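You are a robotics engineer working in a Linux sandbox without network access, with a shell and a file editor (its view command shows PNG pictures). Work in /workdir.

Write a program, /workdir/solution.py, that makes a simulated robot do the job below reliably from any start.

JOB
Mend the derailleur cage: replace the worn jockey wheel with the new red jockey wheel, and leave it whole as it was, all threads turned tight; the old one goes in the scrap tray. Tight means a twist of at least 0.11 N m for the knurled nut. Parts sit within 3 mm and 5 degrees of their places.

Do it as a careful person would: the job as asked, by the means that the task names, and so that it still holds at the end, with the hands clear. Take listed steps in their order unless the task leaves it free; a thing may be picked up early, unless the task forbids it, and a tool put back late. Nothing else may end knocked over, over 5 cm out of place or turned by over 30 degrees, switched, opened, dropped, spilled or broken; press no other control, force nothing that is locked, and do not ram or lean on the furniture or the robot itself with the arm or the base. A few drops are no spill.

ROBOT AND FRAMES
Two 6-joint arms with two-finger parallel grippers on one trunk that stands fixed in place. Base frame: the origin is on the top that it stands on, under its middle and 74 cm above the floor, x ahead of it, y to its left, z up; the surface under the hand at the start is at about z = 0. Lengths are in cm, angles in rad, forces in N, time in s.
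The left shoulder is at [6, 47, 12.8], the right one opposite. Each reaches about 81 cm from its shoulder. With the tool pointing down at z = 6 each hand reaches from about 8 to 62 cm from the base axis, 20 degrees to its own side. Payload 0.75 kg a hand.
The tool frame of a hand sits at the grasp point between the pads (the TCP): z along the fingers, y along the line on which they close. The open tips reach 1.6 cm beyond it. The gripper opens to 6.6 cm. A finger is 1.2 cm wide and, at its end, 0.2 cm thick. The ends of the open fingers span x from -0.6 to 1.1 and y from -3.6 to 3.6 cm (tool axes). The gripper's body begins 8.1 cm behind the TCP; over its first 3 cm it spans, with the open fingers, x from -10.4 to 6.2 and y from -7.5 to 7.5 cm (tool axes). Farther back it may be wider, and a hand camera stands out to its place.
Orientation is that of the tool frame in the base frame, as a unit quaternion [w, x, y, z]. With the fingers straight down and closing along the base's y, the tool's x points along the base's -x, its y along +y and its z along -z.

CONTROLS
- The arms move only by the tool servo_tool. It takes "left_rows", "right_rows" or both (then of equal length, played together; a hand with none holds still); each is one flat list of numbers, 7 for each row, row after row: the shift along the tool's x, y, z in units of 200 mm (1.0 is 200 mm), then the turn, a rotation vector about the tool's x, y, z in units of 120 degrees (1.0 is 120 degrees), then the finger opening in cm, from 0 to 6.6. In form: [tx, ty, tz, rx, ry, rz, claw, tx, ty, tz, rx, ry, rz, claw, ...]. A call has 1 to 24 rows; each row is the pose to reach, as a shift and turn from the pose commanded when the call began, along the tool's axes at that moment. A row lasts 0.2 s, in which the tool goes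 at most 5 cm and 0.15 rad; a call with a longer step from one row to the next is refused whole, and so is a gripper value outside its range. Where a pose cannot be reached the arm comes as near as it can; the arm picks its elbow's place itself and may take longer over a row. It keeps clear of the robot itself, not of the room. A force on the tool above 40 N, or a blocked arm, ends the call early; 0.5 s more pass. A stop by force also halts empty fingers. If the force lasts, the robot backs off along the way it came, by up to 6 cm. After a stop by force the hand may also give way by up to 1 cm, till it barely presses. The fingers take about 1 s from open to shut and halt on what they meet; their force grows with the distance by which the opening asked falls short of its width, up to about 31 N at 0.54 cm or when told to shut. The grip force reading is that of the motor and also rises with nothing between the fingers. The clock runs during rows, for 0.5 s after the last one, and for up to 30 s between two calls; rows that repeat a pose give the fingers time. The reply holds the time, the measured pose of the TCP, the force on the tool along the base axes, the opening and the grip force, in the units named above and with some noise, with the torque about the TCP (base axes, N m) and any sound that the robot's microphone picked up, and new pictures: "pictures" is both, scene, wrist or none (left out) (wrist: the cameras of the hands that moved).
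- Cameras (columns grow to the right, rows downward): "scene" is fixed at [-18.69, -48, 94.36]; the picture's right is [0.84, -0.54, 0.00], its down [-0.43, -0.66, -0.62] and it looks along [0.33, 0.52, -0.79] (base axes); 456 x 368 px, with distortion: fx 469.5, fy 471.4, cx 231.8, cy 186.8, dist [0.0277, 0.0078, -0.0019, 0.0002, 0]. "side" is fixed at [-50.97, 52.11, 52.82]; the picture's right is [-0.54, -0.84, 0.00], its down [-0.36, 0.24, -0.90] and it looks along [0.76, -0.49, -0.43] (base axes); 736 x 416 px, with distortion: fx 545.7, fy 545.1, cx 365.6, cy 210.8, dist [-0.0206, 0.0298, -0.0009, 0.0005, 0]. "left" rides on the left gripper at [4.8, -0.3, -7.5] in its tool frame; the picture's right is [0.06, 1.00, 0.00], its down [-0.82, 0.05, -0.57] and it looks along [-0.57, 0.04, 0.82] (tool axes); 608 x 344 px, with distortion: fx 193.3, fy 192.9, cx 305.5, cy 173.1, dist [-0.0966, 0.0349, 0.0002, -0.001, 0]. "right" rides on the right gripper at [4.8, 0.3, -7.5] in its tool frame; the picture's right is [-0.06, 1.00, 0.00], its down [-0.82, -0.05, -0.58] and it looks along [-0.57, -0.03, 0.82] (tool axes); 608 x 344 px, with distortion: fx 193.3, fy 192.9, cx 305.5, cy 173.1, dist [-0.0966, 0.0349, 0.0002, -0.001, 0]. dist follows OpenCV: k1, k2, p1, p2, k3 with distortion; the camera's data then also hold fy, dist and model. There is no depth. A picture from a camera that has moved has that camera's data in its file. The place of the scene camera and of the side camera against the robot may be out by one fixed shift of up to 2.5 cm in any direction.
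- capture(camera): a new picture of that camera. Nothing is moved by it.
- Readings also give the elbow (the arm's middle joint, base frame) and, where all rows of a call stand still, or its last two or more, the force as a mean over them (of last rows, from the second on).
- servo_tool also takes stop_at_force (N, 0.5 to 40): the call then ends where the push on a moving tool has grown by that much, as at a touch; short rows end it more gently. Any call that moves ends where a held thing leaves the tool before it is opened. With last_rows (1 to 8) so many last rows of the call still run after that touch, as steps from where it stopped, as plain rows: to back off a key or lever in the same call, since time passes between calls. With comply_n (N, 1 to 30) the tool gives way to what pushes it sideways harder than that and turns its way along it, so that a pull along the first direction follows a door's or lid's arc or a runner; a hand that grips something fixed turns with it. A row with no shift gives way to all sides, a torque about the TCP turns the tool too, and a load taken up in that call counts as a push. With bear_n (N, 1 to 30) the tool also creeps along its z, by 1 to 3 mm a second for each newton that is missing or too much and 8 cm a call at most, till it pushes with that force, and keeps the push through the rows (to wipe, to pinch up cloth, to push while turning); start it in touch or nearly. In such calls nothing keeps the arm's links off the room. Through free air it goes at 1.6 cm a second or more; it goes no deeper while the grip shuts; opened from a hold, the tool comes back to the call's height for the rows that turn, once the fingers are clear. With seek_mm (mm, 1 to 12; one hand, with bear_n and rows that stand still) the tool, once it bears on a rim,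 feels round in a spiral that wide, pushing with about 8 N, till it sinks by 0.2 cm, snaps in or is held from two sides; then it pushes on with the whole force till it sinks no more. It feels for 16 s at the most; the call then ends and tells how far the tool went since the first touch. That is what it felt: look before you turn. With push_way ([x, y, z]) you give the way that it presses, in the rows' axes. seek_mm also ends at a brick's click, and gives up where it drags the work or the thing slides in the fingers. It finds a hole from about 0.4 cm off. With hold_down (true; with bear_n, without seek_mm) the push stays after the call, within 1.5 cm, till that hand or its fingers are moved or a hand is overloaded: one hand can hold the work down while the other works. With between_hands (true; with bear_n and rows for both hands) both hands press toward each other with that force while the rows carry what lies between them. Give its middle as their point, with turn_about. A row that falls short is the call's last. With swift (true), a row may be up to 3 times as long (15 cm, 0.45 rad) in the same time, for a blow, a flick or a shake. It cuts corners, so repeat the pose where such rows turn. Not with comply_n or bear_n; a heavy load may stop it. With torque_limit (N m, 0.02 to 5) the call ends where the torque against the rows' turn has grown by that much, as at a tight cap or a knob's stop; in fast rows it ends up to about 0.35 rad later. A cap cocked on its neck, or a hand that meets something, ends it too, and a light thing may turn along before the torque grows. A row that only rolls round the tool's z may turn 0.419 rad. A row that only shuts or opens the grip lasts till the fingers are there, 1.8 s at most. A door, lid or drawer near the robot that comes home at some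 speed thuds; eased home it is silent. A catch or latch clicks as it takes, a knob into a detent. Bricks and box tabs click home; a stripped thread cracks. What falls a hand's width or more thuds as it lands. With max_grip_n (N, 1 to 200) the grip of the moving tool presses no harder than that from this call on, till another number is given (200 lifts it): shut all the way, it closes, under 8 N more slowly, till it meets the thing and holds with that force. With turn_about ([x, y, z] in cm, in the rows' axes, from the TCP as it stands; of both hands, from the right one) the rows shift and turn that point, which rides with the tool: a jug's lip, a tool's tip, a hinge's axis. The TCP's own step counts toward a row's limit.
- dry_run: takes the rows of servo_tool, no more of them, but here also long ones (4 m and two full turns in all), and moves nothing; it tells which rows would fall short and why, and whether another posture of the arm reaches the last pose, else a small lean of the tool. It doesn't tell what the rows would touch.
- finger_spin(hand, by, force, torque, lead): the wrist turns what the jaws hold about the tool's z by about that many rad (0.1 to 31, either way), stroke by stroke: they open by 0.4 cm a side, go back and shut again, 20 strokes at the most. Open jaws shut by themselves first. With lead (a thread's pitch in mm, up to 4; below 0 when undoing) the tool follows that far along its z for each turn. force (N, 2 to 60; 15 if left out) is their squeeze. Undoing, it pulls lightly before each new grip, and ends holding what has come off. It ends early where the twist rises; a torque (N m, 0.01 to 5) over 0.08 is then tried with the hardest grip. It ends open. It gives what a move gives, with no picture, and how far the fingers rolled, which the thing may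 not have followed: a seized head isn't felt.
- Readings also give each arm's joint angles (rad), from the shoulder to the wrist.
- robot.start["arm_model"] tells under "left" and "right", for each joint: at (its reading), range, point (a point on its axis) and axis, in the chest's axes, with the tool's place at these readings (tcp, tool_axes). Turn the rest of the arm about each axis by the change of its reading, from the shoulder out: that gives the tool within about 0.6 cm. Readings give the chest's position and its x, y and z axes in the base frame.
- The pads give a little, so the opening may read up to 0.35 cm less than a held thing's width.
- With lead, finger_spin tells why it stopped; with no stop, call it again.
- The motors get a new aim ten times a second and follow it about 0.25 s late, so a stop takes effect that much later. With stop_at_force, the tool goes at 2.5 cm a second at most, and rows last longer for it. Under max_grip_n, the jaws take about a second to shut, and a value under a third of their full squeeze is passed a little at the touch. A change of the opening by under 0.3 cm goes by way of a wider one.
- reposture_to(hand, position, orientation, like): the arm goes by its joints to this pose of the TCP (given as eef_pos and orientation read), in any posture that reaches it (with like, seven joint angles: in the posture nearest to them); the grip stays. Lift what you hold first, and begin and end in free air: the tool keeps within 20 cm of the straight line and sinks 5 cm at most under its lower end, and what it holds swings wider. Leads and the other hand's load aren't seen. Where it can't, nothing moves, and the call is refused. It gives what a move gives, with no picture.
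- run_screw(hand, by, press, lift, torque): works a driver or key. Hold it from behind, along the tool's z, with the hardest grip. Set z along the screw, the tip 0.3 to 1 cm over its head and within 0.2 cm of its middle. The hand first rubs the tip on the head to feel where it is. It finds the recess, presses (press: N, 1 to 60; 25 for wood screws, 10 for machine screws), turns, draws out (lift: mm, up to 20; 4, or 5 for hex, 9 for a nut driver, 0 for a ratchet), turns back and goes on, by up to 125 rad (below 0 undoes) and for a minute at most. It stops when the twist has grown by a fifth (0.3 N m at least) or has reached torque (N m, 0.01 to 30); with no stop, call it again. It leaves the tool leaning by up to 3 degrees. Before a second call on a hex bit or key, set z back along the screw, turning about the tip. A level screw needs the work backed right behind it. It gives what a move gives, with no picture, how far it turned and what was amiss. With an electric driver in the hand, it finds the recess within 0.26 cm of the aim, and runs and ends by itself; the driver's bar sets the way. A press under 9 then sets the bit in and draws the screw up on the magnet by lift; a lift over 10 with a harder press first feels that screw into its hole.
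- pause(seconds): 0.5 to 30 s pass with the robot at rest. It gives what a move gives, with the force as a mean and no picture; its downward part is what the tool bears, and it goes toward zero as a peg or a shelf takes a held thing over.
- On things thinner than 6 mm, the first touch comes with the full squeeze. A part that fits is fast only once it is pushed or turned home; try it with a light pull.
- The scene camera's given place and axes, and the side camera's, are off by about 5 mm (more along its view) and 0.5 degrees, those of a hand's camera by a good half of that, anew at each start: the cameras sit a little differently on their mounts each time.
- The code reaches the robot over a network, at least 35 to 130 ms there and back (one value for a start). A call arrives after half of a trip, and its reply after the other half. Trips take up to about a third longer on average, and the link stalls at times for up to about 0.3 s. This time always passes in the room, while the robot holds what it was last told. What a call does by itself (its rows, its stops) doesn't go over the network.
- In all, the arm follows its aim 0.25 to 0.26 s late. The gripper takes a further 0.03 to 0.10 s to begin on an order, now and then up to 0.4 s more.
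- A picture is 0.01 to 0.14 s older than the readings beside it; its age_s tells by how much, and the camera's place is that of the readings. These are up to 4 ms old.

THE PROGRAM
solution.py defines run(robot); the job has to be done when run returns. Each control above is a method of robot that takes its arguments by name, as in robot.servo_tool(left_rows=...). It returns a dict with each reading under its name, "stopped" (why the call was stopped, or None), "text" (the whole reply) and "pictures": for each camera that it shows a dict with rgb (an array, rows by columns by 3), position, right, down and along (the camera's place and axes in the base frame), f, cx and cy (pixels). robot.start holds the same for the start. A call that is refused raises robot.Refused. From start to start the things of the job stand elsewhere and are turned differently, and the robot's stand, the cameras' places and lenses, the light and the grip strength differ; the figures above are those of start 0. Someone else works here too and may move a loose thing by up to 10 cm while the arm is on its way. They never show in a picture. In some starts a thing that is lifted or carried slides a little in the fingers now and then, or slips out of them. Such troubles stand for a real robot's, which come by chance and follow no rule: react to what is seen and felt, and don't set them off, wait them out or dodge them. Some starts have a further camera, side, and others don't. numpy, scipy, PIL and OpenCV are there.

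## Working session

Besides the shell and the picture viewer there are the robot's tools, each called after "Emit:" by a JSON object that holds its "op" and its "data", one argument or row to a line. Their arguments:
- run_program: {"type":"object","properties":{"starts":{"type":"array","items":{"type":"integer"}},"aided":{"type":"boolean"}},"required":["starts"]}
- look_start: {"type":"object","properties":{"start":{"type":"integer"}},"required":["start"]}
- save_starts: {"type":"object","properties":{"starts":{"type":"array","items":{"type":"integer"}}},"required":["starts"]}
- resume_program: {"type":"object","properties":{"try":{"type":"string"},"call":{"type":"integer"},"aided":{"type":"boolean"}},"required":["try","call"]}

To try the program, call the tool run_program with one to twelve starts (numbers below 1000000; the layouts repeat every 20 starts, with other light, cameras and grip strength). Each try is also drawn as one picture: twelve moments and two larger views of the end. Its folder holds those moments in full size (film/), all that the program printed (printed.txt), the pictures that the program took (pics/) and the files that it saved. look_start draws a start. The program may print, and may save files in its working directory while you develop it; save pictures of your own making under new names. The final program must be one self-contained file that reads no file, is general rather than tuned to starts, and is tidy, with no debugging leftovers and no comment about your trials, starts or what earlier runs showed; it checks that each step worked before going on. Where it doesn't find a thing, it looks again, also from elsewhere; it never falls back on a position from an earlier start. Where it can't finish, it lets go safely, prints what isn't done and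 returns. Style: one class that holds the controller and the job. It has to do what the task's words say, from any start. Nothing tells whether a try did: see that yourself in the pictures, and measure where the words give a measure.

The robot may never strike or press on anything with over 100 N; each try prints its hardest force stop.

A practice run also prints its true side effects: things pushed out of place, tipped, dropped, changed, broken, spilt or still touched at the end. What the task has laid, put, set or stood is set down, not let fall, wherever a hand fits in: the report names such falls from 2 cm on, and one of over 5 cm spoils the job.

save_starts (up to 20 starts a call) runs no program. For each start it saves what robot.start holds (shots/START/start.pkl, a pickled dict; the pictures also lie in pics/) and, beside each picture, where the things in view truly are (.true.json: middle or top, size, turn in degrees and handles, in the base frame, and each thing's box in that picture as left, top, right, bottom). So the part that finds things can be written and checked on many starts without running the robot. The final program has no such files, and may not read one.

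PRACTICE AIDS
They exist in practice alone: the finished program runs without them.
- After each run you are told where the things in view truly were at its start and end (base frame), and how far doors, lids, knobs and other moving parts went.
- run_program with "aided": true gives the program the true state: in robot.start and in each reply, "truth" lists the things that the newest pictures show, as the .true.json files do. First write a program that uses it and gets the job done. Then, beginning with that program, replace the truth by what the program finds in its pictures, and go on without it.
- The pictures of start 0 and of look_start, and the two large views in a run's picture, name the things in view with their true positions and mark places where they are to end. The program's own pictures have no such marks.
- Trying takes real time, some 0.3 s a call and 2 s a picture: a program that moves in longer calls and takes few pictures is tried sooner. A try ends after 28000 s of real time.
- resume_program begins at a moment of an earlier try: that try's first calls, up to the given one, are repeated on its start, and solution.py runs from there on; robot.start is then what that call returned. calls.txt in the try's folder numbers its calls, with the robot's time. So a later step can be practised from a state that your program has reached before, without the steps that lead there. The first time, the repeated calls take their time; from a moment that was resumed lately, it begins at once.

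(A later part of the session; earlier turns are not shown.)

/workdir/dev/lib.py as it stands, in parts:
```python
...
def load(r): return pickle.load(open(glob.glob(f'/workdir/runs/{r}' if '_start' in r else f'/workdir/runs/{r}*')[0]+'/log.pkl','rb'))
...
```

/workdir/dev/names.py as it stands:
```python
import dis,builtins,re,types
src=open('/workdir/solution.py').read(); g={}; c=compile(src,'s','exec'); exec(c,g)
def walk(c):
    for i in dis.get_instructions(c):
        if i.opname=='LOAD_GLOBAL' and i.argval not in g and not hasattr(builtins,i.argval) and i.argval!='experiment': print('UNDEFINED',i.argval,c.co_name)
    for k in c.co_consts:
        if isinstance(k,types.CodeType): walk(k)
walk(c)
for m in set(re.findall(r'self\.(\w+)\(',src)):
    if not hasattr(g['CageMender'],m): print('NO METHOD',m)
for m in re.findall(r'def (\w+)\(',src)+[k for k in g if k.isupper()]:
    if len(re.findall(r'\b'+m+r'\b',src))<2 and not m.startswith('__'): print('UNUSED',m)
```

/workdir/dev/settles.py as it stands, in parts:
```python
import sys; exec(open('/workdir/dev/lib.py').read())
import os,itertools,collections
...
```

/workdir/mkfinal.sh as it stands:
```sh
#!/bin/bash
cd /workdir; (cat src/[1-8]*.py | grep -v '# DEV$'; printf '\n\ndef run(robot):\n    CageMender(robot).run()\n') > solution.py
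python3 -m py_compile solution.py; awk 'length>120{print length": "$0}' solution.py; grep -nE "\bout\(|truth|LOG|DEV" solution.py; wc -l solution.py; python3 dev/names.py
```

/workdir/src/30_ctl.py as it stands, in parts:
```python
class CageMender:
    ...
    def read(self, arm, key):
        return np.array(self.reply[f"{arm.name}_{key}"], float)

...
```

Emit:
{"op": "run_program", "data": {
  "starts": [7211,7312,7413,7516,7617,7718,7819,7908,8006,8105,8200,8302]
}}

```text
start 7211: the program ran to its end; ended at 1548 s after 1138 calls; force stops 0; side effects: none; picture: runs/059_start7211/film.png
truly, at the start (base frame, cm): red jockey wheel middle [12.0, 4.2, 5.4], turned -90.0 degrees; bearing seal middle [12.0, 4.2, 6.0], turned -90.0 degrees; dust cover middle [12.0, 4.2, 6.4], turned -90.0 degrees; red jockey wheel middle [12.6, -25.2, 2.2], turned -98.0 degrees; bearing seal middle [12.0, -4.2, 6.0], turned -90.0 degrees; cage plate middle [12.0, 0.0, 7.3], turned -90.0 degrees; knurled nut middle [12.0, 4.2, 7.7], turned -90.0 degrees; knurled nut middle [12.0, -4.2, 7.7], turned -90.0 degrees; worn jockey wheel middle [12.0, -4.2, 5.4], turned -90.0 degrees; scrap tray top [12.0, 28.0, 0.4], turned -90.0 degrees; leaflet middle [40.4, -1.2, 13.3], turned -71.0 degrees; oil can middle [49.8, 43.1, 9.3], turned -104.0 degrees; scrap tray middle [12.0, 28.0, 1.5], turned -90.0 degrees; wheel rest middle [12.6, -25.2, 0.9], turned -98.0 degrees
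truly, at the end (base frame, cm): red jockey wheel middle [12.0, 4.2, 5.4], turned -90.0 degrees; bearing seal middle [12.0, 4.2, 6.0], turned -90.0 degrees; dust cover middle [12.0, 4.2, 6.4], turned -90.0 degrees; red jockey wheel middle [12.0, -4.2, 5.4], turned -133.0 degrees; bearing seal middle [12.0, -4.2, 6.0], turned -90.0 degrees; cage plate middle [12.0, -0.1, 7.3], turned -90.0 degrees; knurled nut middle [12.0, 4.2, 7.6], turned -56.0 degrees; knurled nut middle [12.0, -4.2, 7.6], turned -143.0 degrees; worn jockey wheel middle [12.1, 26.5, 0.8], turned -90.0 degrees; scrap tray top [12.0, 28.0, 0.4], turned -90.0 degrees; scrap tray middle [12.0, 28.0, 1.5], turned -90.0 degrees; wheel rest middle [12.6, -25.2, 0.9], turned -99.0 degrees; leaflet middle [40.4, -1.2, 13.3], turned -71.0 degrees; oil can middle [49.8, 43.1, 9.3], turned -104.0 degrees; masking tape middle [52.2, -43.0, 1.3], turned -76.0 degrees
538 Trouble while trying to put the worn wheel in the scrap tray: the worn wheel slipped out of the fingers.
The worn wheel lies in the scrap tray, too near its wall to be taken up again.
The cage is mended.
calls 1139 pics 96 cpu 32

start 7312: the program ran to its end; ended at 1472 s after 1064 calls; force stops 0; side effects: none; picture: runs/059_start7312/film.png
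truly, at the start (base frame, cm): red jockey wheel middle [12.0, 4.2, 5.4], turned -90.0 degrees; bearing seal middle [12.0, 4.2, 6.0], turned -90.0 degrees; red jockey wheel middle [19.5, -23.5, 2.2], turned -92.0 degrees; bearing seal middle [12.0, -4.2, 6.0], turned -90.0 degrees; cage plate middle [12.0, 0.0, 7.3], turned -90.0 degrees; knurled nut middle [12.0, 4.2, 7.7], turned -90.0 degrees; knurled nut middle [12.0, -4.2, 7.7], turned -90.0 degrees; worn jockey wheel middle [12.0, -4.2, 5.4], turned -90.0 degrees; scrap tray top [12.0, 28.0, 0.4], turned -90.0 degrees; leaflet middle [44.8, -0.6, 13.3], turned -82.0 degrees; wheel rest middle [19.5, -23.5, 0.9], turned -92.0 degrees; scrap tray middle [12.0, 28.0, 1.5], turned -90.0 degrees; oil can middle [49.8, 43.0, 9.3], turned -104.0 degrees
truly, at the end (base frame, cm): red jockey wheel middle [12.0, 4.2, 5.4], turned -90.0 degrees; bearing seal middle [12.0, 4.2, 6.0], turned -90.0 degrees; dust cover middle [12.0, 4.2, 6.4], turned -90.0 degrees; red jockey wheel middle [12.0, -4.2, 5.4], turned -122.0 degrees; bearing seal middle [12.0, -4.2, 6.0], turned -90.0 degrees; dust cover middle [12.0, -4.2, 6.4], turned -90.0 degrees; cage plate middle [12.0, -0.1, 7.3], turned -90.0 degrees; knurled nut middle [12.0, 4.2, 7.7], turned -1.0 degrees; knurled nut middle [12.0, -4.2, 7.6], turned -87.0 degrees; worn jockey wheel middle [12.4, 28.1, 0.8], turned -90.0 degrees; scrap tray top [12.0, 28.0, 0.4], turned -90.0 degrees; wheel rest middle [19.5, -23.4, 0.9], turned -92.0 degrees; scrap tray middle [12.0, 28.0, 1.5], turned -90.0 degrees; oil can middle [49.8, 43.0, 9.3], turned -104.0 degrees; leaflet middle [44.8, -0.6, 13.3], turned -82.0 degrees; masking tape middle [52.2, -43.0, 1.3], turned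 -76.0 degrees
The cage is mended.
calls 1065 pics 91 cpu 31

start 7413: the program ran to its end; ended at 1508 s after 1118 calls; force stops 0; side effects: none; picture: runs/059_start7413/film.png
truly, at the start (base frame, cm): red jockey wheel middle [12.0, -0.8, 5.4], turned -90.0 degrees; bearing seal middle [12.0, -0.8, 6.0], turned -90.0 degrees; red jockey wheel middle [4.6, -27.4, 2.2], turned -97.0 degrees; bearing seal middle [12.0, -9.2, 6.0], turned -90.0 degrees; cage plate middle [12.0, -5.0, 7.3], turned -90.0 degrees; knurled nut middle [12.0, -0.8, 7.7], turned -90.0 degrees; knurled nut middle [12.0, -9.2, 7.7], turned -90.0 degrees; worn jockey wheel middle [12.0, -9.2, 5.4], turned -90.0 degrees; scrap tray top [12.0, 23.0, 0.4], turned -90.0 degrees; leaflet middle [40.0, -6.2, 13.3], turned -100.0 degrees; scrap tray middle [12.0, 23.0, 1.5], turned -90.0 degrees; oil can middle [49.8, 38.0, 9.3], turned -104.0 degrees; wheel rest middle [4.6, -27.4, 0.9], turned -97.0 degrees; masking tape middle [52.2, -48.0, 1.3], turned -76.0 degrees
truly, at the end (base frame, cm): red jockey wheel middle [12.0, -0.8, 5.4], turned -90.0 degrees; bearing seal middle [12.0, -0.8, 6.0], turned -90.0 degrees; dust cover middle [12.0, -0.8, 6.4], turned -90.0 degrees; red jockey wheel middle [12.0, -9.2, 5.4], turned 134.0 degrees; bearing seal middle [12.0, -9.2, 6.0], turned -91.0 degrees; dust cover middle [12.0, -9.2, 6.4], turned -91.0 degrees; cage plate middle [12.0, -4.9, 7.3], turned -90.0 degrees; knurled nut middle [12.0, -0.8, 7.6], turned -177.0 degrees; knurled nut middle [12.0, -9.2, 7.6], turned -69.0 degrees; worn jockey wheel middle [12.2, 23.2, 0.8], turned -90.0 degrees; scrap tray top [12.0, 23.0, 0.4], turned -90.0 degrees;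 scrap tray middle [12.0, 23.0, 1.5], turned -90.0 degrees; wheel rest middle [4.6, -27.5, 0.9], turned -97.0 degrees; leaflet middle [40.0, -6.2, 13.3], turned -100.0 degrees; oil can middle [49.8, 38.0, 9.3], turned -104.0 degrees
The cage is mended.
calls 1119 pics 94 cpu 32

start 7516: the program ran to its end; ended at 1494 s after 1092 calls; force stops 0; side effects: none; picture: runs/059_start7516/film.png
truly, at the start (base frame, cm): red jockey wheel middle [12.0, 4.2, 5.4], turned -90.0 degrees; bearing seal middle [12.0, 4.2, 6.0], turned -90.0 degrees; red jockey wheel middle [15.4, -20.2, 2.2], turned -124.0 degrees; bearing seal middle [12.0, -4.2, 6.0], turned -90.0 degrees; cage plate middle [12.0, 0.0, 7.3], turned -90.0 degrees; knurled nut middle [12.0, 4.2, 7.7], turned -90.0 degrees; knurled nut middle [12.0, -4.2, 7.7], turned -90.0 degrees; worn jockey wheel middle [12.0, -4.2, 5.4], turned -90.0 degrees; scrap tray top [12.0, 28.0, 0.4], turned -90.0 degrees; leaflet middle [37.2, -10.2, 13.3], turned -87.0 degrees; wheel rest middle [15.4, -20.2, 0.9], turned -124.0 degrees; scrap tray middle [12.0, 28.0, 1.5], turned -90.0 degrees; oil can middle [49.8, 43.1, 9.3], turned -104.0 degrees
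truly, at the end (base frame, cm): red jockey wheel middle [12.0, 4.2, 5.4], turned -90.0 degrees; bearing seal middle [12.0, 4.2, 6.0], turned -90.0 degrees; dust cover middle [12.0, 4.2, 6.4], turned -90.0 degrees; red jockey wheel middle [12.0, -4.2, 5.4], turned 131.0 degrees; bearing seal middle [12.0, -4.2, 6.0], turned -90.0 degrees; cage plate middle [12.0, 0.0, 7.3], turned -90.0 degrees; knurled nut middle [12.0, 4.2, 7.6], turned -60.0 degrees; knurled nut middle [12.0, -4.2, 7.6], turned 48.0 degrees; worn jockey wheel middle [12.2, 28.3, 0.8], turned -90.0 degrees; scrap tray top [12.0, 28.0, 0.4], turned -90.0 degrees; scrap tray middle [12.0, 28.0, 1.5], turned -90.0 degrees; wheel rest middle [15.4, -20.2, 0.9], turned -124.0 degrees; leaflet middle [37.2, -10.2, 13.3], turned -87.0 degrees; oil can middle [49.8, 43.1, 9.3], turned -104.0 degrees; masking tape middle [52.2, -43.0, 1.3], turned -76.0 degrees
The cage is mended.
calls 1093 pics 92 cpu 31

start 7617: the program ran to its end; ended at 1508 s after 1101 calls; force stops 0; side effects: none; picture: runs/059_start7617/film.png
truly, at the start (base frame, cm): red jockey wheel middle [12.0, 4.2, 5.4], turned -90.0 degrees; bearing seal middle [12.0, 4.2, 6.0], turned -90.0 degrees; red jockey wheel middle [13.2, -18.4, 2.2], turned -94.0 degrees; bearing seal middle [12.0, -4.2, 6.0], turned -90.0 degrees; cage plate middle [12.0, 0.0, 7.3], turned -90.0 degrees; knurled nut middle [12.0, 4.2, 7.7], turned -90.0 degrees; knurled nut middle [12.0, -4.2, 7.7], turned -90.0 degrees; worn jockey wheel middle [12.0, -4.2, 5.4], turned -90.0 degrees; scrap tray top [12.0, 28.0, 0.4], turned -90.0 degrees; leaflet middle [40.9, 0.3, 13.3], turned -100.0 degrees; oil can middle [49.8, 43.0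, 9.3], turned -104.0 degrees; wheel rest middle [13.2, -18.4, 0.9], turned -94.0 degrees; scrap tray middle [12.0, 28.0, 1.5], turned -90.0 degrees
truly, at the end (base frame, cm): red jockey wheel middle [12.0, 4.2, 5.4], turned -90.0 degrees; bearing seal middle [12.0, 4.2, 6.0], turned -90.0 degrees; dust cover middle [12.0, 4.2, 6.4], turned -90.0 degrees; red jockey wheel middle [12.0, -4.2, 5.4], turned -125.0 degrees; bearing seal middle [12.0, -4.2, 6.0], turned -90.0 degrees; dust cover middle [12.0, -4.2, 6.4], turned -90.0 degrees; cage plate middle [12.0, -0.1, 7.3], turned -90.0 degrees; knurled nut middle [12.0, 4.2, 7.7], turned -37.0 degrees; knurled nut middle [12.0, -4.2, 7.6], turned -81.0 degrees; worn jockey wheel middle [12.3, 28.4, 0.8], turned -90.0 degrees; scrap tray top [12.0, 27.9, 0.4], turned -90.0 degrees; scrap tray middle [12.0, 27.9, 1.5], turned -90.0 degrees; wheel rest middle [13.2, -18.4, 0.9], turned -94.0 degrees; leaflet middle [40.9, 0.3, 13.3], turned -100.0 degrees; oil can middle [49.8, 43.0, 9.3], turned -104.0 degrees; masking tape middle [52.2, -43.0, 1.3], turned -76.0 degrees
The cage is mended.
calls 1102 pics 97 cpu 30

start 7718: the program ran to its end; ended at 1433 s after 1078 calls; force stops 0; side effects: none; picture: runs/059_start7718/film.png
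truly, at the start (base frame, cm): red jockey wheel middle [12.0, 4.2, 5.4], turned -90.0 degrees; bearing seal middle [12.0, 4.2, 6.0], turned -90.0 degrees; red jockey wheel middle [22.1, -25.8, 2.2], turned -97.0 degrees; bearing seal middle [12.0, -4.2, 6.0], turned -90.0 degrees; cage plate middle [12.0, 0.0, 7.3], turned -90.0 degrees; knurled nut middle [12.0, 4.2, 7.7], turned -90.0 degrees; knurled nut middle [12.0, -4.2, 7.7], turned -90.0 degrees; worn jockey wheel middle [12.0, -4.2, 5.4], turned -90.0 degrees; scrap tray top [12.0, 28.0, 0.4], turned -90.0 degrees; masking tape middle [52.2, -43.0, 1.3], turned -76.0 degrees; leaflet middle [40.5, 6.7, 13.3], turned -76.0 degrees; oil can middle [49.8, 43.0, 9.3], turned -104.0 degrees; wheel rest middle [22.1, -25.8, 0.9], turned -97.0 degrees; scrap tray middle [12.0, 28.0, 1.5], turned -90.0 degrees
truly, at the end (base frame, cm): red jockey wheel middle [12.0, 4.2, 5.4], turned -90.0 degrees; bearing seal middle [12.0, 4.2, 6.0], turned -90.0 degrees; dust cover middle [12.0, 4.2, 6.4], turned -90.0 degrees; red jockey wheel middle [12.0, -4.2, 5.4], turned -142.0 degrees; bearing seal middle [12.0, -4.2, 6.0], turned -90.0 degrees; dust cover middle [12.0, -4.2, 6.4], turned -91.0 degrees; cage plate middle [12.0, -0.1, 7.3], turned -90.0 degrees; knurled nut middle [12.0, 4.2, 7.7], turned -18.0 degrees; knurled nut middle [12.0, -4.2, 7.7], turned -6.0 degrees; worn jockey wheel middle [12.4, 28.1, 0.8], turned -90.0 degrees; scrap tray top [12.0, 28.0, 0.4], turned -90.0 degrees; wheel rest middle [22.1, -25.8, 0.9], turned -97.0 degrees; scrap tray middle [12.0, 28.0, 1.5], turned -90.0 degrees; leaflet middle [40.5, 6.7, 13.3], turned -76.0 degrees; oil can middle [49.8, 43.0, 9.3], turned -104.0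 degrees; masking tape middle [52.2, -43.0, 1.3], turned -76.0 degrees
The cage is mended.
calls 1079 pics 92 cpu 31

start 7819: the program ran to its end; ended at 1424 s after 1045 calls; force stops 0; side effects: none; picture: runs/059_start7819/film.png
truly, at the start (base frame, cm): red jockey wheel middle [12.0, 4.2, 5.4], turned -90.0 degrees; bearing seal middle [12.0, 4.2, 6.0], turned -90.0 degrees; red jockey wheel middle [11.1, -18.8, 2.2], turned -118.0 degrees; bearing seal middle [12.0, -4.2, 6.0], turned -90.0 degrees; cage plate middle [12.0, 0.0, 7.3], turned -90.0 degrees; knurled nut middle [12.0, 4.2, 7.7], turned -90.0 degrees; knurled nut middle [12.0, -4.2, 7.7], turned -90.0 degrees; worn jockey wheel middle [12.0, -4.2, 5.4], turned -90.0 degrees; scrap tray top [12.0, 28.0, 0.4], turned -90.0 degrees; leaflet middle [39.8, -8.0, 13.3], turned -103.0 degrees; oil can middle [49.8, 43.0, 9.3], turned -104.0 degrees; wheel rest middle [11.1, -18.8, 0.9], turned -118.0 degrees; scrap tray middle [12.0, 28.0, 1.5], turned -90.0 degrees
truly, at the end (base frame, cm): red jockey wheel middle [12.0, 4.2, 5.4], turned -90.0 degrees; bearing seal middle [12.0, 4.2, 6.0], turned -90.0 degrees; dust cover middle [12.0, 4.2, 6.4], turned -90.0 degrees; red jockey wheel middle [12.0, -4.2, 5.4], turned 121.0 degrees; bearing seal middle [12.0, -4.2, 6.0], turned -90.0 degrees; dust cover middle [12.0, -4.2, 6.4], turned -90.0 degrees; cage plate middle [12.0, -0.1, 7.3], turned -90.0 degrees; knurled nut middle [12.0, 4.2, 7.6], turned -74.0 degrees; knurled nut middle [12.0, -4.2, 7.6], turned -76.0 degrees; worn jockey wheel middle [12.3, 28.1, 0.8], turned -90.0 degrees; scrap tray top [12.0, 28.0, 0.4], turned -90.0 degrees; scrap tray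 middle [12.0, 28.0, 1.5], turned -90.0 degrees; wheel rest middle [11.0, -18.8, 0.9], turned -118.0 degrees; leaflet middle [39.8, -8.0, 13.3], turned -103.0 degrees; oil can middle [49.8, 43.0, 9.3], turned -104.0 degrees; masking tape middle [52.2, -43.0, 1.3], turned -76.0 degrees
The cage is mended.
calls 1046 pics 93 cpu 30

start 7908: the program ran to its end; ended at 1401 s after 1027 calls; force stops 0; side effects: none; picture: runs/059_start7908/film.png
truly, at the start (base frame, cm): red jockey wheel middle [12.0, 4.2, 5.4], turned -90.0 degrees; bearing seal middle [12.0, 4.2, 6.0], turned -90.0 degrees; red jockey wheel middle [10.0, -26.8, 2.2], turned -73.0 degrees; bearing seal middle [12.0, -4.2, 6.0], turned -90.0 degrees; dust cover middle [12.0, -4.2, 6.4], turned -90.0 degrees; cage plate middle [12.0, 0.0, 7.3], turned -90.0 degrees; knurled nut middle [12.0, 4.2, 7.7], turned -90.0 degrees; knurled nut middle [12.0, -4.2, 7.7], turned -90.0 degrees; worn jockey wheel middle [12.0, -4.2, 5.4], turned -90.0 degrees; scrap tray top [12.0, 28.0, 0.4], turned -90.0 degrees; leaflet middle [36.8, 6.5, 13.3], turned -105.0 degrees; scrap tray middle [12.0, 28.0, 1.5], turned -90.0 degrees; wheel rest middle [10.0, -26.8, 0.9], turned -73.0 degrees; oil can middle [49.8, 43.1, 9.3], turned -104.0 degrees
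truly, at the end (base frame, cm): red jockey wheel middle [12.0, 4.2, 5.4], turned -90.0 degrees; bearing seal middle [12.0, 4.2, 6.0], turned -90.0 degrees; dust cover middle [12.0, 4.2, 6.4], turned -90.0 degrees; red jockey wheel middle [12.0, -4.2, 5.4], turned -134.0 degrees; bearing seal middle [12.0, -4.2, 6.0], turned -90.0 degrees; dust cover middle [12.0, -4.2, 6.4], turned -90.0 degrees; cage plate middle [12.1, 0.0, 7.3], turned -90.0 degrees; knurled nut middle [12.0, 4.2, 7.7], turned -32.0 degrees; knurled nut middle [12.0, -4.2, 7.7], turned -20.0 degrees; worn jockey wheel middle [12.4, 28.2, 0.8], turned -90.0 degrees; scrap tray top [12.0, 28.0, 0.4], turned -90.0 degrees; scrap tray middle [12.0, 28.0, 1.5], turned -90.0 degrees; wheel rest middle [10.0, -26.8, 0.9], turned -73.0 degrees; leaflet middle [36.8, 6.5, 13.3], turned -105.0 degrees; oil can middle [49.8, 43.1, 9.3], turned -104.0 degrees; masking tape middle [52.2, -43.0, 1.3], turned -76.0 degrees
The cage is mended.
calls 1028 pics 94 cpu 30

start 8006: the program ran to its end; ended at 1615 s after 1134 calls; force stops 0; side effects: none; picture: runs/059_start8006/film.png
truly, at the start (base frame, cm): red jockey wheel middle [12.0, 4.2, 5.4], turned -90.0 degrees; bearing seal middle [12.0, 4.2, 6.0], turned -90.0 degrees; red jockey wheel middle [1.7, -15.5, 2.2], turned -55.0 degrees; bearing seal middle [12.0, -4.2, 6.0], turned -90.0 degrees; dust cover middle [12.0, -4.2, 6.4], turned -90.0 degrees; cage plate middle [12.0, 0.0, 7.3], turned -90.0 degrees; knurled nut middle [12.0, 4.2, 7.7], turned -90.0 degrees; knurled nut middle [12.0, -4.2, 7.7], turned -90.0 degrees; worn jockey wheel middle [12.0, -4.2, 5.4], turned -90.0 degrees; scrap tray top [12.0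, 28.0, 0.4], turned -90.0 degrees; leaflet middle [39.4, -5.9, 13.3], turned -100.0 degrees; oil can middle [49.8, 43.1, 9.3], turned -104.0 degrees; scrap tray middle [12.0, 28.0, 1.5], turned -90.0 degrees; wheel rest middle [1.7, -15.5, 0.9], turned -55.0 degrees
truly, at the end (base frame, cm): red jockey wheel middle [12.0, 4.2, 5.4], turned -90.0 degrees; bearing seal middle [12.0, 4.2, 6.0], turned -90.0 degrees; dust cover middle [12.0, 4.2, 6.4], turned -90.0 degrees; red jockey wheel middle [12.0, -4.2, 5.4], turned -130.0 degrees; bearing seal middle [12.0, -4.2, 6.0], turned -90.0 degrees; dust cover middle [12.0, -4.2, 6.4], turned -90.0 degrees; cage plate middle [12.1, -0.1, 7.3], turned -90.0 degrees; knurled nut middle [12.0, 4.2, 7.7], turned -34.0 degrees; knurled nut middle [12.0, -4.2, 7.6], turned -66.0 degrees; worn jockey wheel middle [12.2, 27.8, 0.8], turned -91.0 degrees; scrap tray top [12.1, 27.3, 0.4], turned -90.0 degrees; scrap tray middle [12.1, 27.3, 1.5], turned -90.0 degrees; wheel rest middle [1.7, -15.5, 0.9], turned -55.0 degrees; leaflet middle [39.4, -5.9, 13.3], turned -100.0 degrees; oil can middle [49.8, 43.1, 9.3], turned -104.0 degrees; masking tape middle [52.2, -43.0, 1.3], turned -76.0 degrees
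The cage is mended.
calls 1135 pics 93 cpu 32

start 8105: the program ran to its end; ended at 1448 s after 1024 calls; force stops 0; side effects: none; picture: runs/059_start8105/film.png
truly, at the start (base frame, cm): red jockey wheel middle [12.0, -0.8, 5.4], turned -90.0 degrees; bearing seal middle [12.0, -0.8, 6.0], turned -90.0 degrees; red jockey wheel middle [5.5, -17.8, 2.2], turned -53.0 degrees; bearing seal middle [12.0, -9.2, 6.0], turned -90.0 degrees; dust cover middle [12.0, -9.2, 6.4], turned -90.0 degrees; cage plate middle [12.0, -5.0, 7.3], turned -90.0 degrees; knurled nut middle [12.0, -0.8, 7.7], turned -90.0 degrees; knurled nut middle [12.0, -9.2, 7.7], turned -90.0 degrees; worn jockey wheel middle [12.0, -9.2, 5.4], turned -90.0 degrees; scrap tray top [12.0, 23.0, 0.4], turned -90.0 degrees; leaflet middle [45.4, -9.9, 13.3], turned -99.0 degrees; scrap tray middle [12.0, 23.0, 1.5], turned -90.0 degrees; oil can middle [49.8, 38.0, 9.3], turned -104.0 degrees; wheel rest middle [5.5, -17.8, 0.9], turned -53.0 degrees; masking tape middle [52.2, -48.0, 1.3], turned -76.0 degrees
truly, at the end (base frame, cm): red jockey wheel middle [12.0, -0.8, 5.4], turned -90.0 degrees; bearing seal middle [12.0, -0.8, 6.0], turned -90.0 degrees; dust cover middle [12.0, -0.8, 6.4], turned -90.0 degrees; red jockey wheel middle [12.0, -9.2, 5.4], turned -129.0 degrees; bearing seal middle [12.0, -9.2, 6.0], turned -90.0 degrees; dust cover middle [12.0, -9.2, 6.4], turned -90.0 degrees; cage plate middle [12.1, -5.0, 7.3], turned -90.0 degrees; knurled nut middle [12.0, -0.8, 7.6], turned -89.0 degrees; knurled nut middle [12.0, -9.2, 7.6], turned -58.0 degrees; worn jockey wheel middle [12.4, 23.1, 0.8], turned -90.0 degrees; scrap tray top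 [12.0, 23.0, 0.4], turned -90.0 degrees; scrap tray middle [12.0, 23.0, 1.5], turned -90.0 degrees; wheel rest middle [5.4, -17.8, 0.9], turned -53.0 degrees; leaflet middle [45.4, -9.9, 13.3], turned -99.0 degrees; oil can middle [49.8, 38.0, 9.3], turned -104.0 degrees
The cage is mended.
calls 1025 pics 93 cpu 29

start 8200: the program ran to its end; ended at 1453 s after 1011 calls; force stops 0; side effects: none; picture: runs/059_start8200/film.png
truly, at the start (base frame, cm): red jockey wheel middle [12.0, 4.2, 5.4], turned -90.0 degrees; bearing seal middle [12.0, 4.2, 6.0], turned -90.0 degrees; red jockey wheel middle [10.4, -23.2, 2.2], turned -62.0 degrees; bearing seal middle [12.0, -4.2, 6.0], turned -90.0 degrees; cage plate middle [12.0, 0.0, 7.3], turned -90.0 degrees; knurled nut middle [12.0, 4.2, 7.7], turned -90.0 degrees; knurled nut middle [12.0, -4.2, 7.7], turned -90.0 degrees; worn jockey wheel middle [12.0, -4.2, 5.4], turned -90.0 degrees; scrap tray top [12.0, 28.0, 0.4], turned -90.0 degrees; leaflet middle [43.2, -1.1, 13.3], turned -88.0 degrees; oil can middle [49.8, 43.1, 9.3], turned -104.0 degrees; scrap tray middle [12.0, 28.0, 1.5], turned -90.0 degrees; wheel rest middle [10.4, -23.2, 0.9], turned -62.0 degrees
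truly, at the end (base frame, cm): red jockey wheel middle [12.0, 4.2, 5.4], turned -90.0 degrees; bearing seal middle [12.0, 4.2, 6.0], turned -90.0 degrees; dust cover middle [12.0, 4.2, 6.4], turned -90.0 degrees; red jockey wheel middle [12.0, -4.2, 5.4], turned -134.0 degrees; bearing seal middle [12.0, -4.2, 6.0], turned -90.0 degrees; dust cover middle [12.0, -4.2, 6.4], turned -89.0 degrees; cage plate middle [12.0, -0.1, 7.3], turned -90.0 degrees; knurled nut middle [12.0, 4.2, 7.6], turned -88.0 degrees; knurled nut middle [12.0, -4.2, 7.6], turned -96.0 degrees; worn jockey wheel middle [12.4, 27.9, 0.8], turned -90.0 degrees; scrap tray top [12.0, 28.0, 0.4], turned -90.0 degrees; scrap tray middle [12.0, 28.0, 1.5], turned -90.0 degrees; wheel rest middle [10.4, -23.2, 0.9], turned -62.0 degrees; leaflet middle [43.2, -1.1, 13.3], turned -88.0 degrees; oil can middle [49.8, 43.1, 9.3], turned -104.0 degrees; masking tape middle [52.2, -43.0, 1.3], turned -76.0 degrees
The cage is mended.
calls 1012 pics 91 cpu 29

start 8302: the program ran to its end; ended at 1497 s after 1124 calls; force stops 0; side effects: none; picture: runs/059_start8302/film.png
truly, at the start (base frame, cm): red jockey wheel middle [12.0, 4.2, 5.4], turned -90.0 degrees; bearing seal middle [12.0, 4.2, 6.0], turned -90.0 degrees; red jockey wheel middle [16.7, -26.3, 2.2], turned -97.0 degrees; bearing seal middle [12.0, -4.2, 6.0], turned -90.0 degrees; cage plate middle [12.0, 0.0, 7.3], turned -90.0 degrees; knurled nut middle [12.0, 4.2, 7.7], turned -90.0 degrees; knurled nut middle [12.0, -4.2, 7.7], turned -90.0 degrees; worn jockey wheel middle [12.0, -4.2, 5.4], turned -90.0 degrees; scrap tray top [12.0, 28.0, 0.4], turned -90.0 degrees; masking tape middle [52.2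, -43.0, 1.3], turned -76.0 degrees; scrap tray middle [12.0, 28.0, 1.5], turned -90.0 degrees; wheel rest middle [16.7, -26.3, 0.9], turned -97.0 degrees; leaflet middle [41.5, -12.0, 13.3], turned -78.0 degrees; oil can middle [49.8, 43.0, 9.3], turned -104.0 degrees
truly, at the end (base frame, cm): red jockey wheel middle [12.0, 4.2, 5.4], turned -90.0 degrees; bearing seal middle [12.0, 4.2, 6.0], turned -90.0 degrees; dust cover middle [12.0, 4.2, 6.4], turned -90.0 degrees; red jockey wheel middle [12.0, -4.2, 5.4], turned -127.0 degrees; bearing seal middle [12.0, -4.2, 6.0], turned -90.0 degrees; cage plate middle [12.0, 0.0, 7.3], turned -90.0 degrees; knurled nut middle [12.0, 4.2, 7.6], turned -72.0 degrees; knurled nut middle [12.0, -4.2, 7.6], turned -70.0 degrees; worn jockey wheel middle [12.3, 28.2, 0.8], turned -90.0 degrees; scrap tray top [12.0, 28.0, 0.4], turned -90.0 degrees; wheel rest middle [16.7, -26.3, 0.9], turned -97.0 degrees; scrap tray middle [12.0, 28.0, 1.5], turned -90.0 degrees; leaflet middle [41.5, -12.0, 13.3], turned -78.0 degrees; oil can middle [49.8, 43.0, 9.3], turned -104.0 degrees; masking tape middle [52.2, -43.0, 1.3], turned -76.0 degrees
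The cage is mended.
calls 1125 pics 92 cpu 31
```

```bash
cd /workdir; for s in 7211 7413 7516 7617; do echo "== $s"; grep -E "^(nut at|snug|wrenched|triangulated nut)" runs/059_start$s/out.txt | sed 's/ None//' | tr '\n' ';'; echo; grep -E "screw_on/take_off/grip/fingers|put_aside/set_down/let_go/fingers" runs/059_start$s/out.txt | grep -oE "yaw -?[0-9]+" | tr '\n' ' '; echo; done; cat > /tmp/a.py <<'E'
exec(open('/workdir/dev/lib.py').read())
import collections,re
C=collections.Counter()
for d in sorted(glob.glob('/workdir/runs/05[79]_start*/log.pkl')):
    for e in pickle.load(open(d,'rb'))[1:]:
        if e['fn']=='capture': continue
        for l in e['text'].split('\n'):
            if not l.startswith(('left','right','chest','t:')): C[(re.sub(r'-?[\d.]+','#',l)[:100],e['tag'].split('/')[-2])]+=1
for k,v in C.most_common(): print(v,k)
E
python3 /tmp/a.py; grep -E "^tray|scrap/set_down|carry_to_tray" runs/059_start8006/out.txt | cut -c1-140
```

```text
== 7211
triangulated nut [  5.44 -17.05  -0.  ];nut at [0.1  0.03 0.22];snug at 0.00023202346426209886;wrenched 1;wrenched 2;triangulated nut [ -7.78 -21.32   0.11];nut at [0.04 0.05 0.18];snug at 0.02484537884801874;wrenched 1;wrenched 2;
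yaw 75 yaw 90 yaw 91 yaw 75 yaw 75 yaw 75 yaw 90 
== 7413
triangulated nut [  1.82 -17.03   0.09];nut at [ 0.   -0.03  0.01];snug at 0.02262598434993368;wrenched 1;wrenched 1;wrenched 2;triangulated nut [  6.96 -16.64  -0.27];nut at [0.09 0.2  0.23];snug at 0.0;wrenched 1;wrenched 2;
yaw 75 yaw 59 yaw 91 yaw 90 yaw 75 yaw 75 yaw 60 
== 7516
triangulated nut [ -6.31 -20.82  -0.01];nut at [-0.07  0.07  0.22];nut at [0.08 0.05 0.13];snug at 0.0;wrenched 1;wrenched 2;triangulated nut [  7.97 -12.39   0.08];nut at [0.05 0.01 0.07];snug at 0.026012099882096962;wrenched 1;wrenched 2;
yaw 90 yaw 75 yaw 90 yaw 105 yaw 60 yaw 90 yaw 75 
== 7617
triangulated nut [ -8.28 -20.7   -0.01];nut at [0.04 0.   0.07];snug at 0.02648292124898788;wrenched 1;wrenched 1;wrenched 1;wrenched 2;triangulated nut [  9.05 -16.95  -0.08];nut at [0.   0.06 0.07];snug at 0.038868807729866006;wrenched 0;wrenched 0;wrenched 1;wrenched 1;wrenched 1;wrenched 2;
yaw 90 yaw 60 yaw 91 yaw 75 yaw 60 yaw 90 yaw 60 
88 ('stopped in row # (right hand): the torque grew by the amount asked; the commanded pose is now the me', 'wrench')
58 ('stopped in row # (right hand): the torque grew by the amount asked; the commanded pose is now the me', 'screw_on')
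45 ('stopped in row # (right hand): the torque grew by the amount asked; the commanded pose is now the me', 'unscrew')
23 ('the right tool went since the first touch: [#, #, #]', 'put_on')
22 ('stopped in row # (right hand): the held thing left the tool; the commanded pose is now the measured ', 'screw_on')
19 ('stopped in row # (right hand): it sank and bears again, or is held from two sides; the commanded pos', 'put_on')
9 ('stopped in row # (right hand): the held thing left the tool; the commanded pose is now the measured ', 'wrench')
1 ('stopped in row # (right hand): the held thing left the tool; the commanded pose is now the measured ', 'travel')
1 ('stopped in row # (left hand): the held thing left the tool; the commanded pose is now the measured o', 'travel')
1 ('stopped in row # (right hand): the held thing left the tool; the commanded pose is now the measured ', 'unscrew')
tray True (array([ 0.25, 28.25,  0.4 ]), np.float64(180.0))
538 attempt/scrap/carry_to_tray/travel/move l 745.3 [-0.04 -3.91 11.52] tilt [0.  1.2] yaw -0 F [-0.4 -0.3 -1.5] Mz -0.03 w 5.31 g 29.9 
539 attempt/scrap/carry_to_tray/travel/move l 747.5 [ 0.09 16.55 11.72] tilt [ 0.1 -0.3] yaw -0 F [ 0.9 -2.9 -0.3] Mz 0.0 w 5.31 g 29.7 
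540 attempt/scrap/carry_to_tray/travel/move l 751.2 [ 0.22 16.56  5.93] tilt [-0.1 -0.1] yaw -0 F [-0.4 -1.   1.3] Mz 0.01 w 5.31 g 30.1 {'s
541 attempt/scrap/carry_to_tray/move l 753.9 [ 0.51 28.22  5.6 ] tilt [ 0.2 -0.2] yaw -0 F [ 1.3 -2.  -0.8] Mz 0.03 w 5.31 g 30.4 
542 PIC attempt/scrap/carry_to_tray/look
tray low True (array([ 0.12, 28.38,  0.4 ]), np.float64(180.0))
543 attempt/scrap/set_down/travel/move l 755.5 [ 0.43 28.46  6.01] tilt [0.  0.6] yaw 0 F [-0.1  0.4 -1.7] Mz -0.03 w 5.31 g 29.6 {'stop_at_
544 attempt/scrap/set_down/move l 758.1 [ 0.25 28.2   2.69] tilt [0.1 0.7] yaw 0 F [ 0.9 -0.8  1.7] Mz -0.03 w 5.31 g 29.5 {'stop_at_force':
545 attempt/scrap/set_down/touch_down/move l 759.1 [ 0.17 28.27  2.37] tilt [0.1 0.5] yaw -0 F [-0.6 -0.2  1.6] Mz 0.05 w 5.31 g 30.2 
546 attempt/scrap/set_down/touch_down/move l 760.4 [ 0.2  28.25  2.17] tilt [-0.   0.3] yaw -0 F [-1.6  0.6  7.5] Mz -0.02 w 5.31 g 29.4 
547 attempt/scrap/set_down/touch_down/move l 761.5 [ 0.21 28.24  2.16] tilt [-0.1  0.4] yaw -0 F [-2.5  3.2 10.5] Mz -0.02 w 5.31 g 29.7 
548 attempt/scrap/set_down/let_go/move l 762.6 [ 0.21 28.23  2.16] tilt [-0.1  0.2] yaw -0 F [-1.2  1.7 10.7] Mz -0.15 w 5.31 g 29.7 
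549 attempt/scrap/set_down/let_go/fingers l 764.7 [ 0.28 28.23  2.2 ] tilt [0.3 0.3] yaw 0 F [0.2 0.5 3.2] Mz -0.05 w 6.57 g 0.1 
550 attempt/scrap/set_down/let_go/move l 766.1 [ 0.16 28.32  5.14] tilt [0.1 0. ] yaw -0 F [-0.2 -0.2 -2.5] Mz 0.03 w 6.6 g 0.0 
```

```bash
cd /workdir && ./mkfinal.sh && cp solution.py dev/final_b.py && grep -nE "#" solution.py | cut -c1-150 && grep -n "print(" solution.py && python3 -m pyflakes solution.py 2>&1 | head -3; tail -32 solution.py
```

```text
1250 solution.py
15:FRICTION = np.array([4.3, 10., 6.5, 0.7, 0.5, 4.5]) * 1e-3  # rad by which a joint trails its aim
16:SAG = np.array([0, 20 / 45, 9 / 30, 0, 0, 0]) * 1e-3        # rad for each cm of overhang
17:TIP = 1.63                                                  # finger tips beyond the TCP
19:HOLD_BIAS = 0.04                                            # a held ring is seen this much too near the camera
20:CLEAR = 11.5                                                # TCP height that carries a part over the cage
22:# Edges of one finger in the tool frame, with y counted from its pad: start, end, free side.
31:# The gripper's body is a cross as seen from above: points along its bars, in the tool frame.
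37:# The derailleur as seen from above: x, y and radius of discs that cover it.
40:SNUG, TIGHT = 0.08, 0.16  # N m; tight has a margin over the 0.11 asked for
44:# Places to look from, as the left arm takes them; the right arm mirrors them.
47:CALIBRATION_POSES = [  # x, y, z, yaw, opening
53:# ---------------------------------------------------------------- geometry
154:# ---------------------------------------------------------------- pictures
361:# ---------------------------------------------------------------- parts
507:    # ------------------------------------------------------------ arms
595:    # ------------------------------------------------------------ calibration
680:    # ------------------------------------------------------------ finding things
844:    # ------------------------------------------------------------ handling
986:    # ------------------------------------------------------------ steps of the job
1114:            print("The worn wheel lies in the scrap tray, too near its wall to be taken up again.")
1225:                print(f"Trouble while trying to {what}: {mishap}.")
1230:            print("Not done: nothing has been touched, the worn wheel is still in the cage.")
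1246:        print("Not done: " + "; ".join(undone) if undone else "The cage is mended.")
python3.13: No module named pyflakes
            try:
                if count:
                    self.recover()
                step(*things)
                return True
            except (RuntimeError, np.linalg.LinAlgError, self.robot.Refused) as mishap:
                print(f"Trouble while trying to {what}: {mishap}.")
        return False

    def run(self):
        if not self.attempt("find the cage and the new wheel", self.get_ready, tries=3):
            print("Not done: nothing has been touched, the worn wheel is still in the cage.")
            return
        *nuts, plate, cover, seal, worn, new = self.parts
        steps = [(f"take the {part.name} off", self.put_aside, part) for part in (*nuts, plate, cover, seal)]
        steps += [("put the worn wheel in the scrap tray", self.scrap, worn)]
        steps += [(f"put the {part.name} on", self.put_on, part) for part in (new, seal, cover, plate)]
        steps += [("screw a nut on tight", self.screw_on, nut) for nut in nuts]
        undone, blocked = [], False
        for what, step, part in steps:
            if blocked:
                undone.append(what)
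            elif not self.attempt(what, step, part):
                undone.append(what)
                self.attempt("let go", self.recover, tries=2)
                blocked = step in (self.put_aside, self.put_on) or worn.mounted
        self.attempt("get the hands clear", self.step_back, self.right, tries=2)
        print("Not done: " + "; ".join(undone) if undone else "The cage is mended.")


def run(robot):
    CageMender(robot).run()
```

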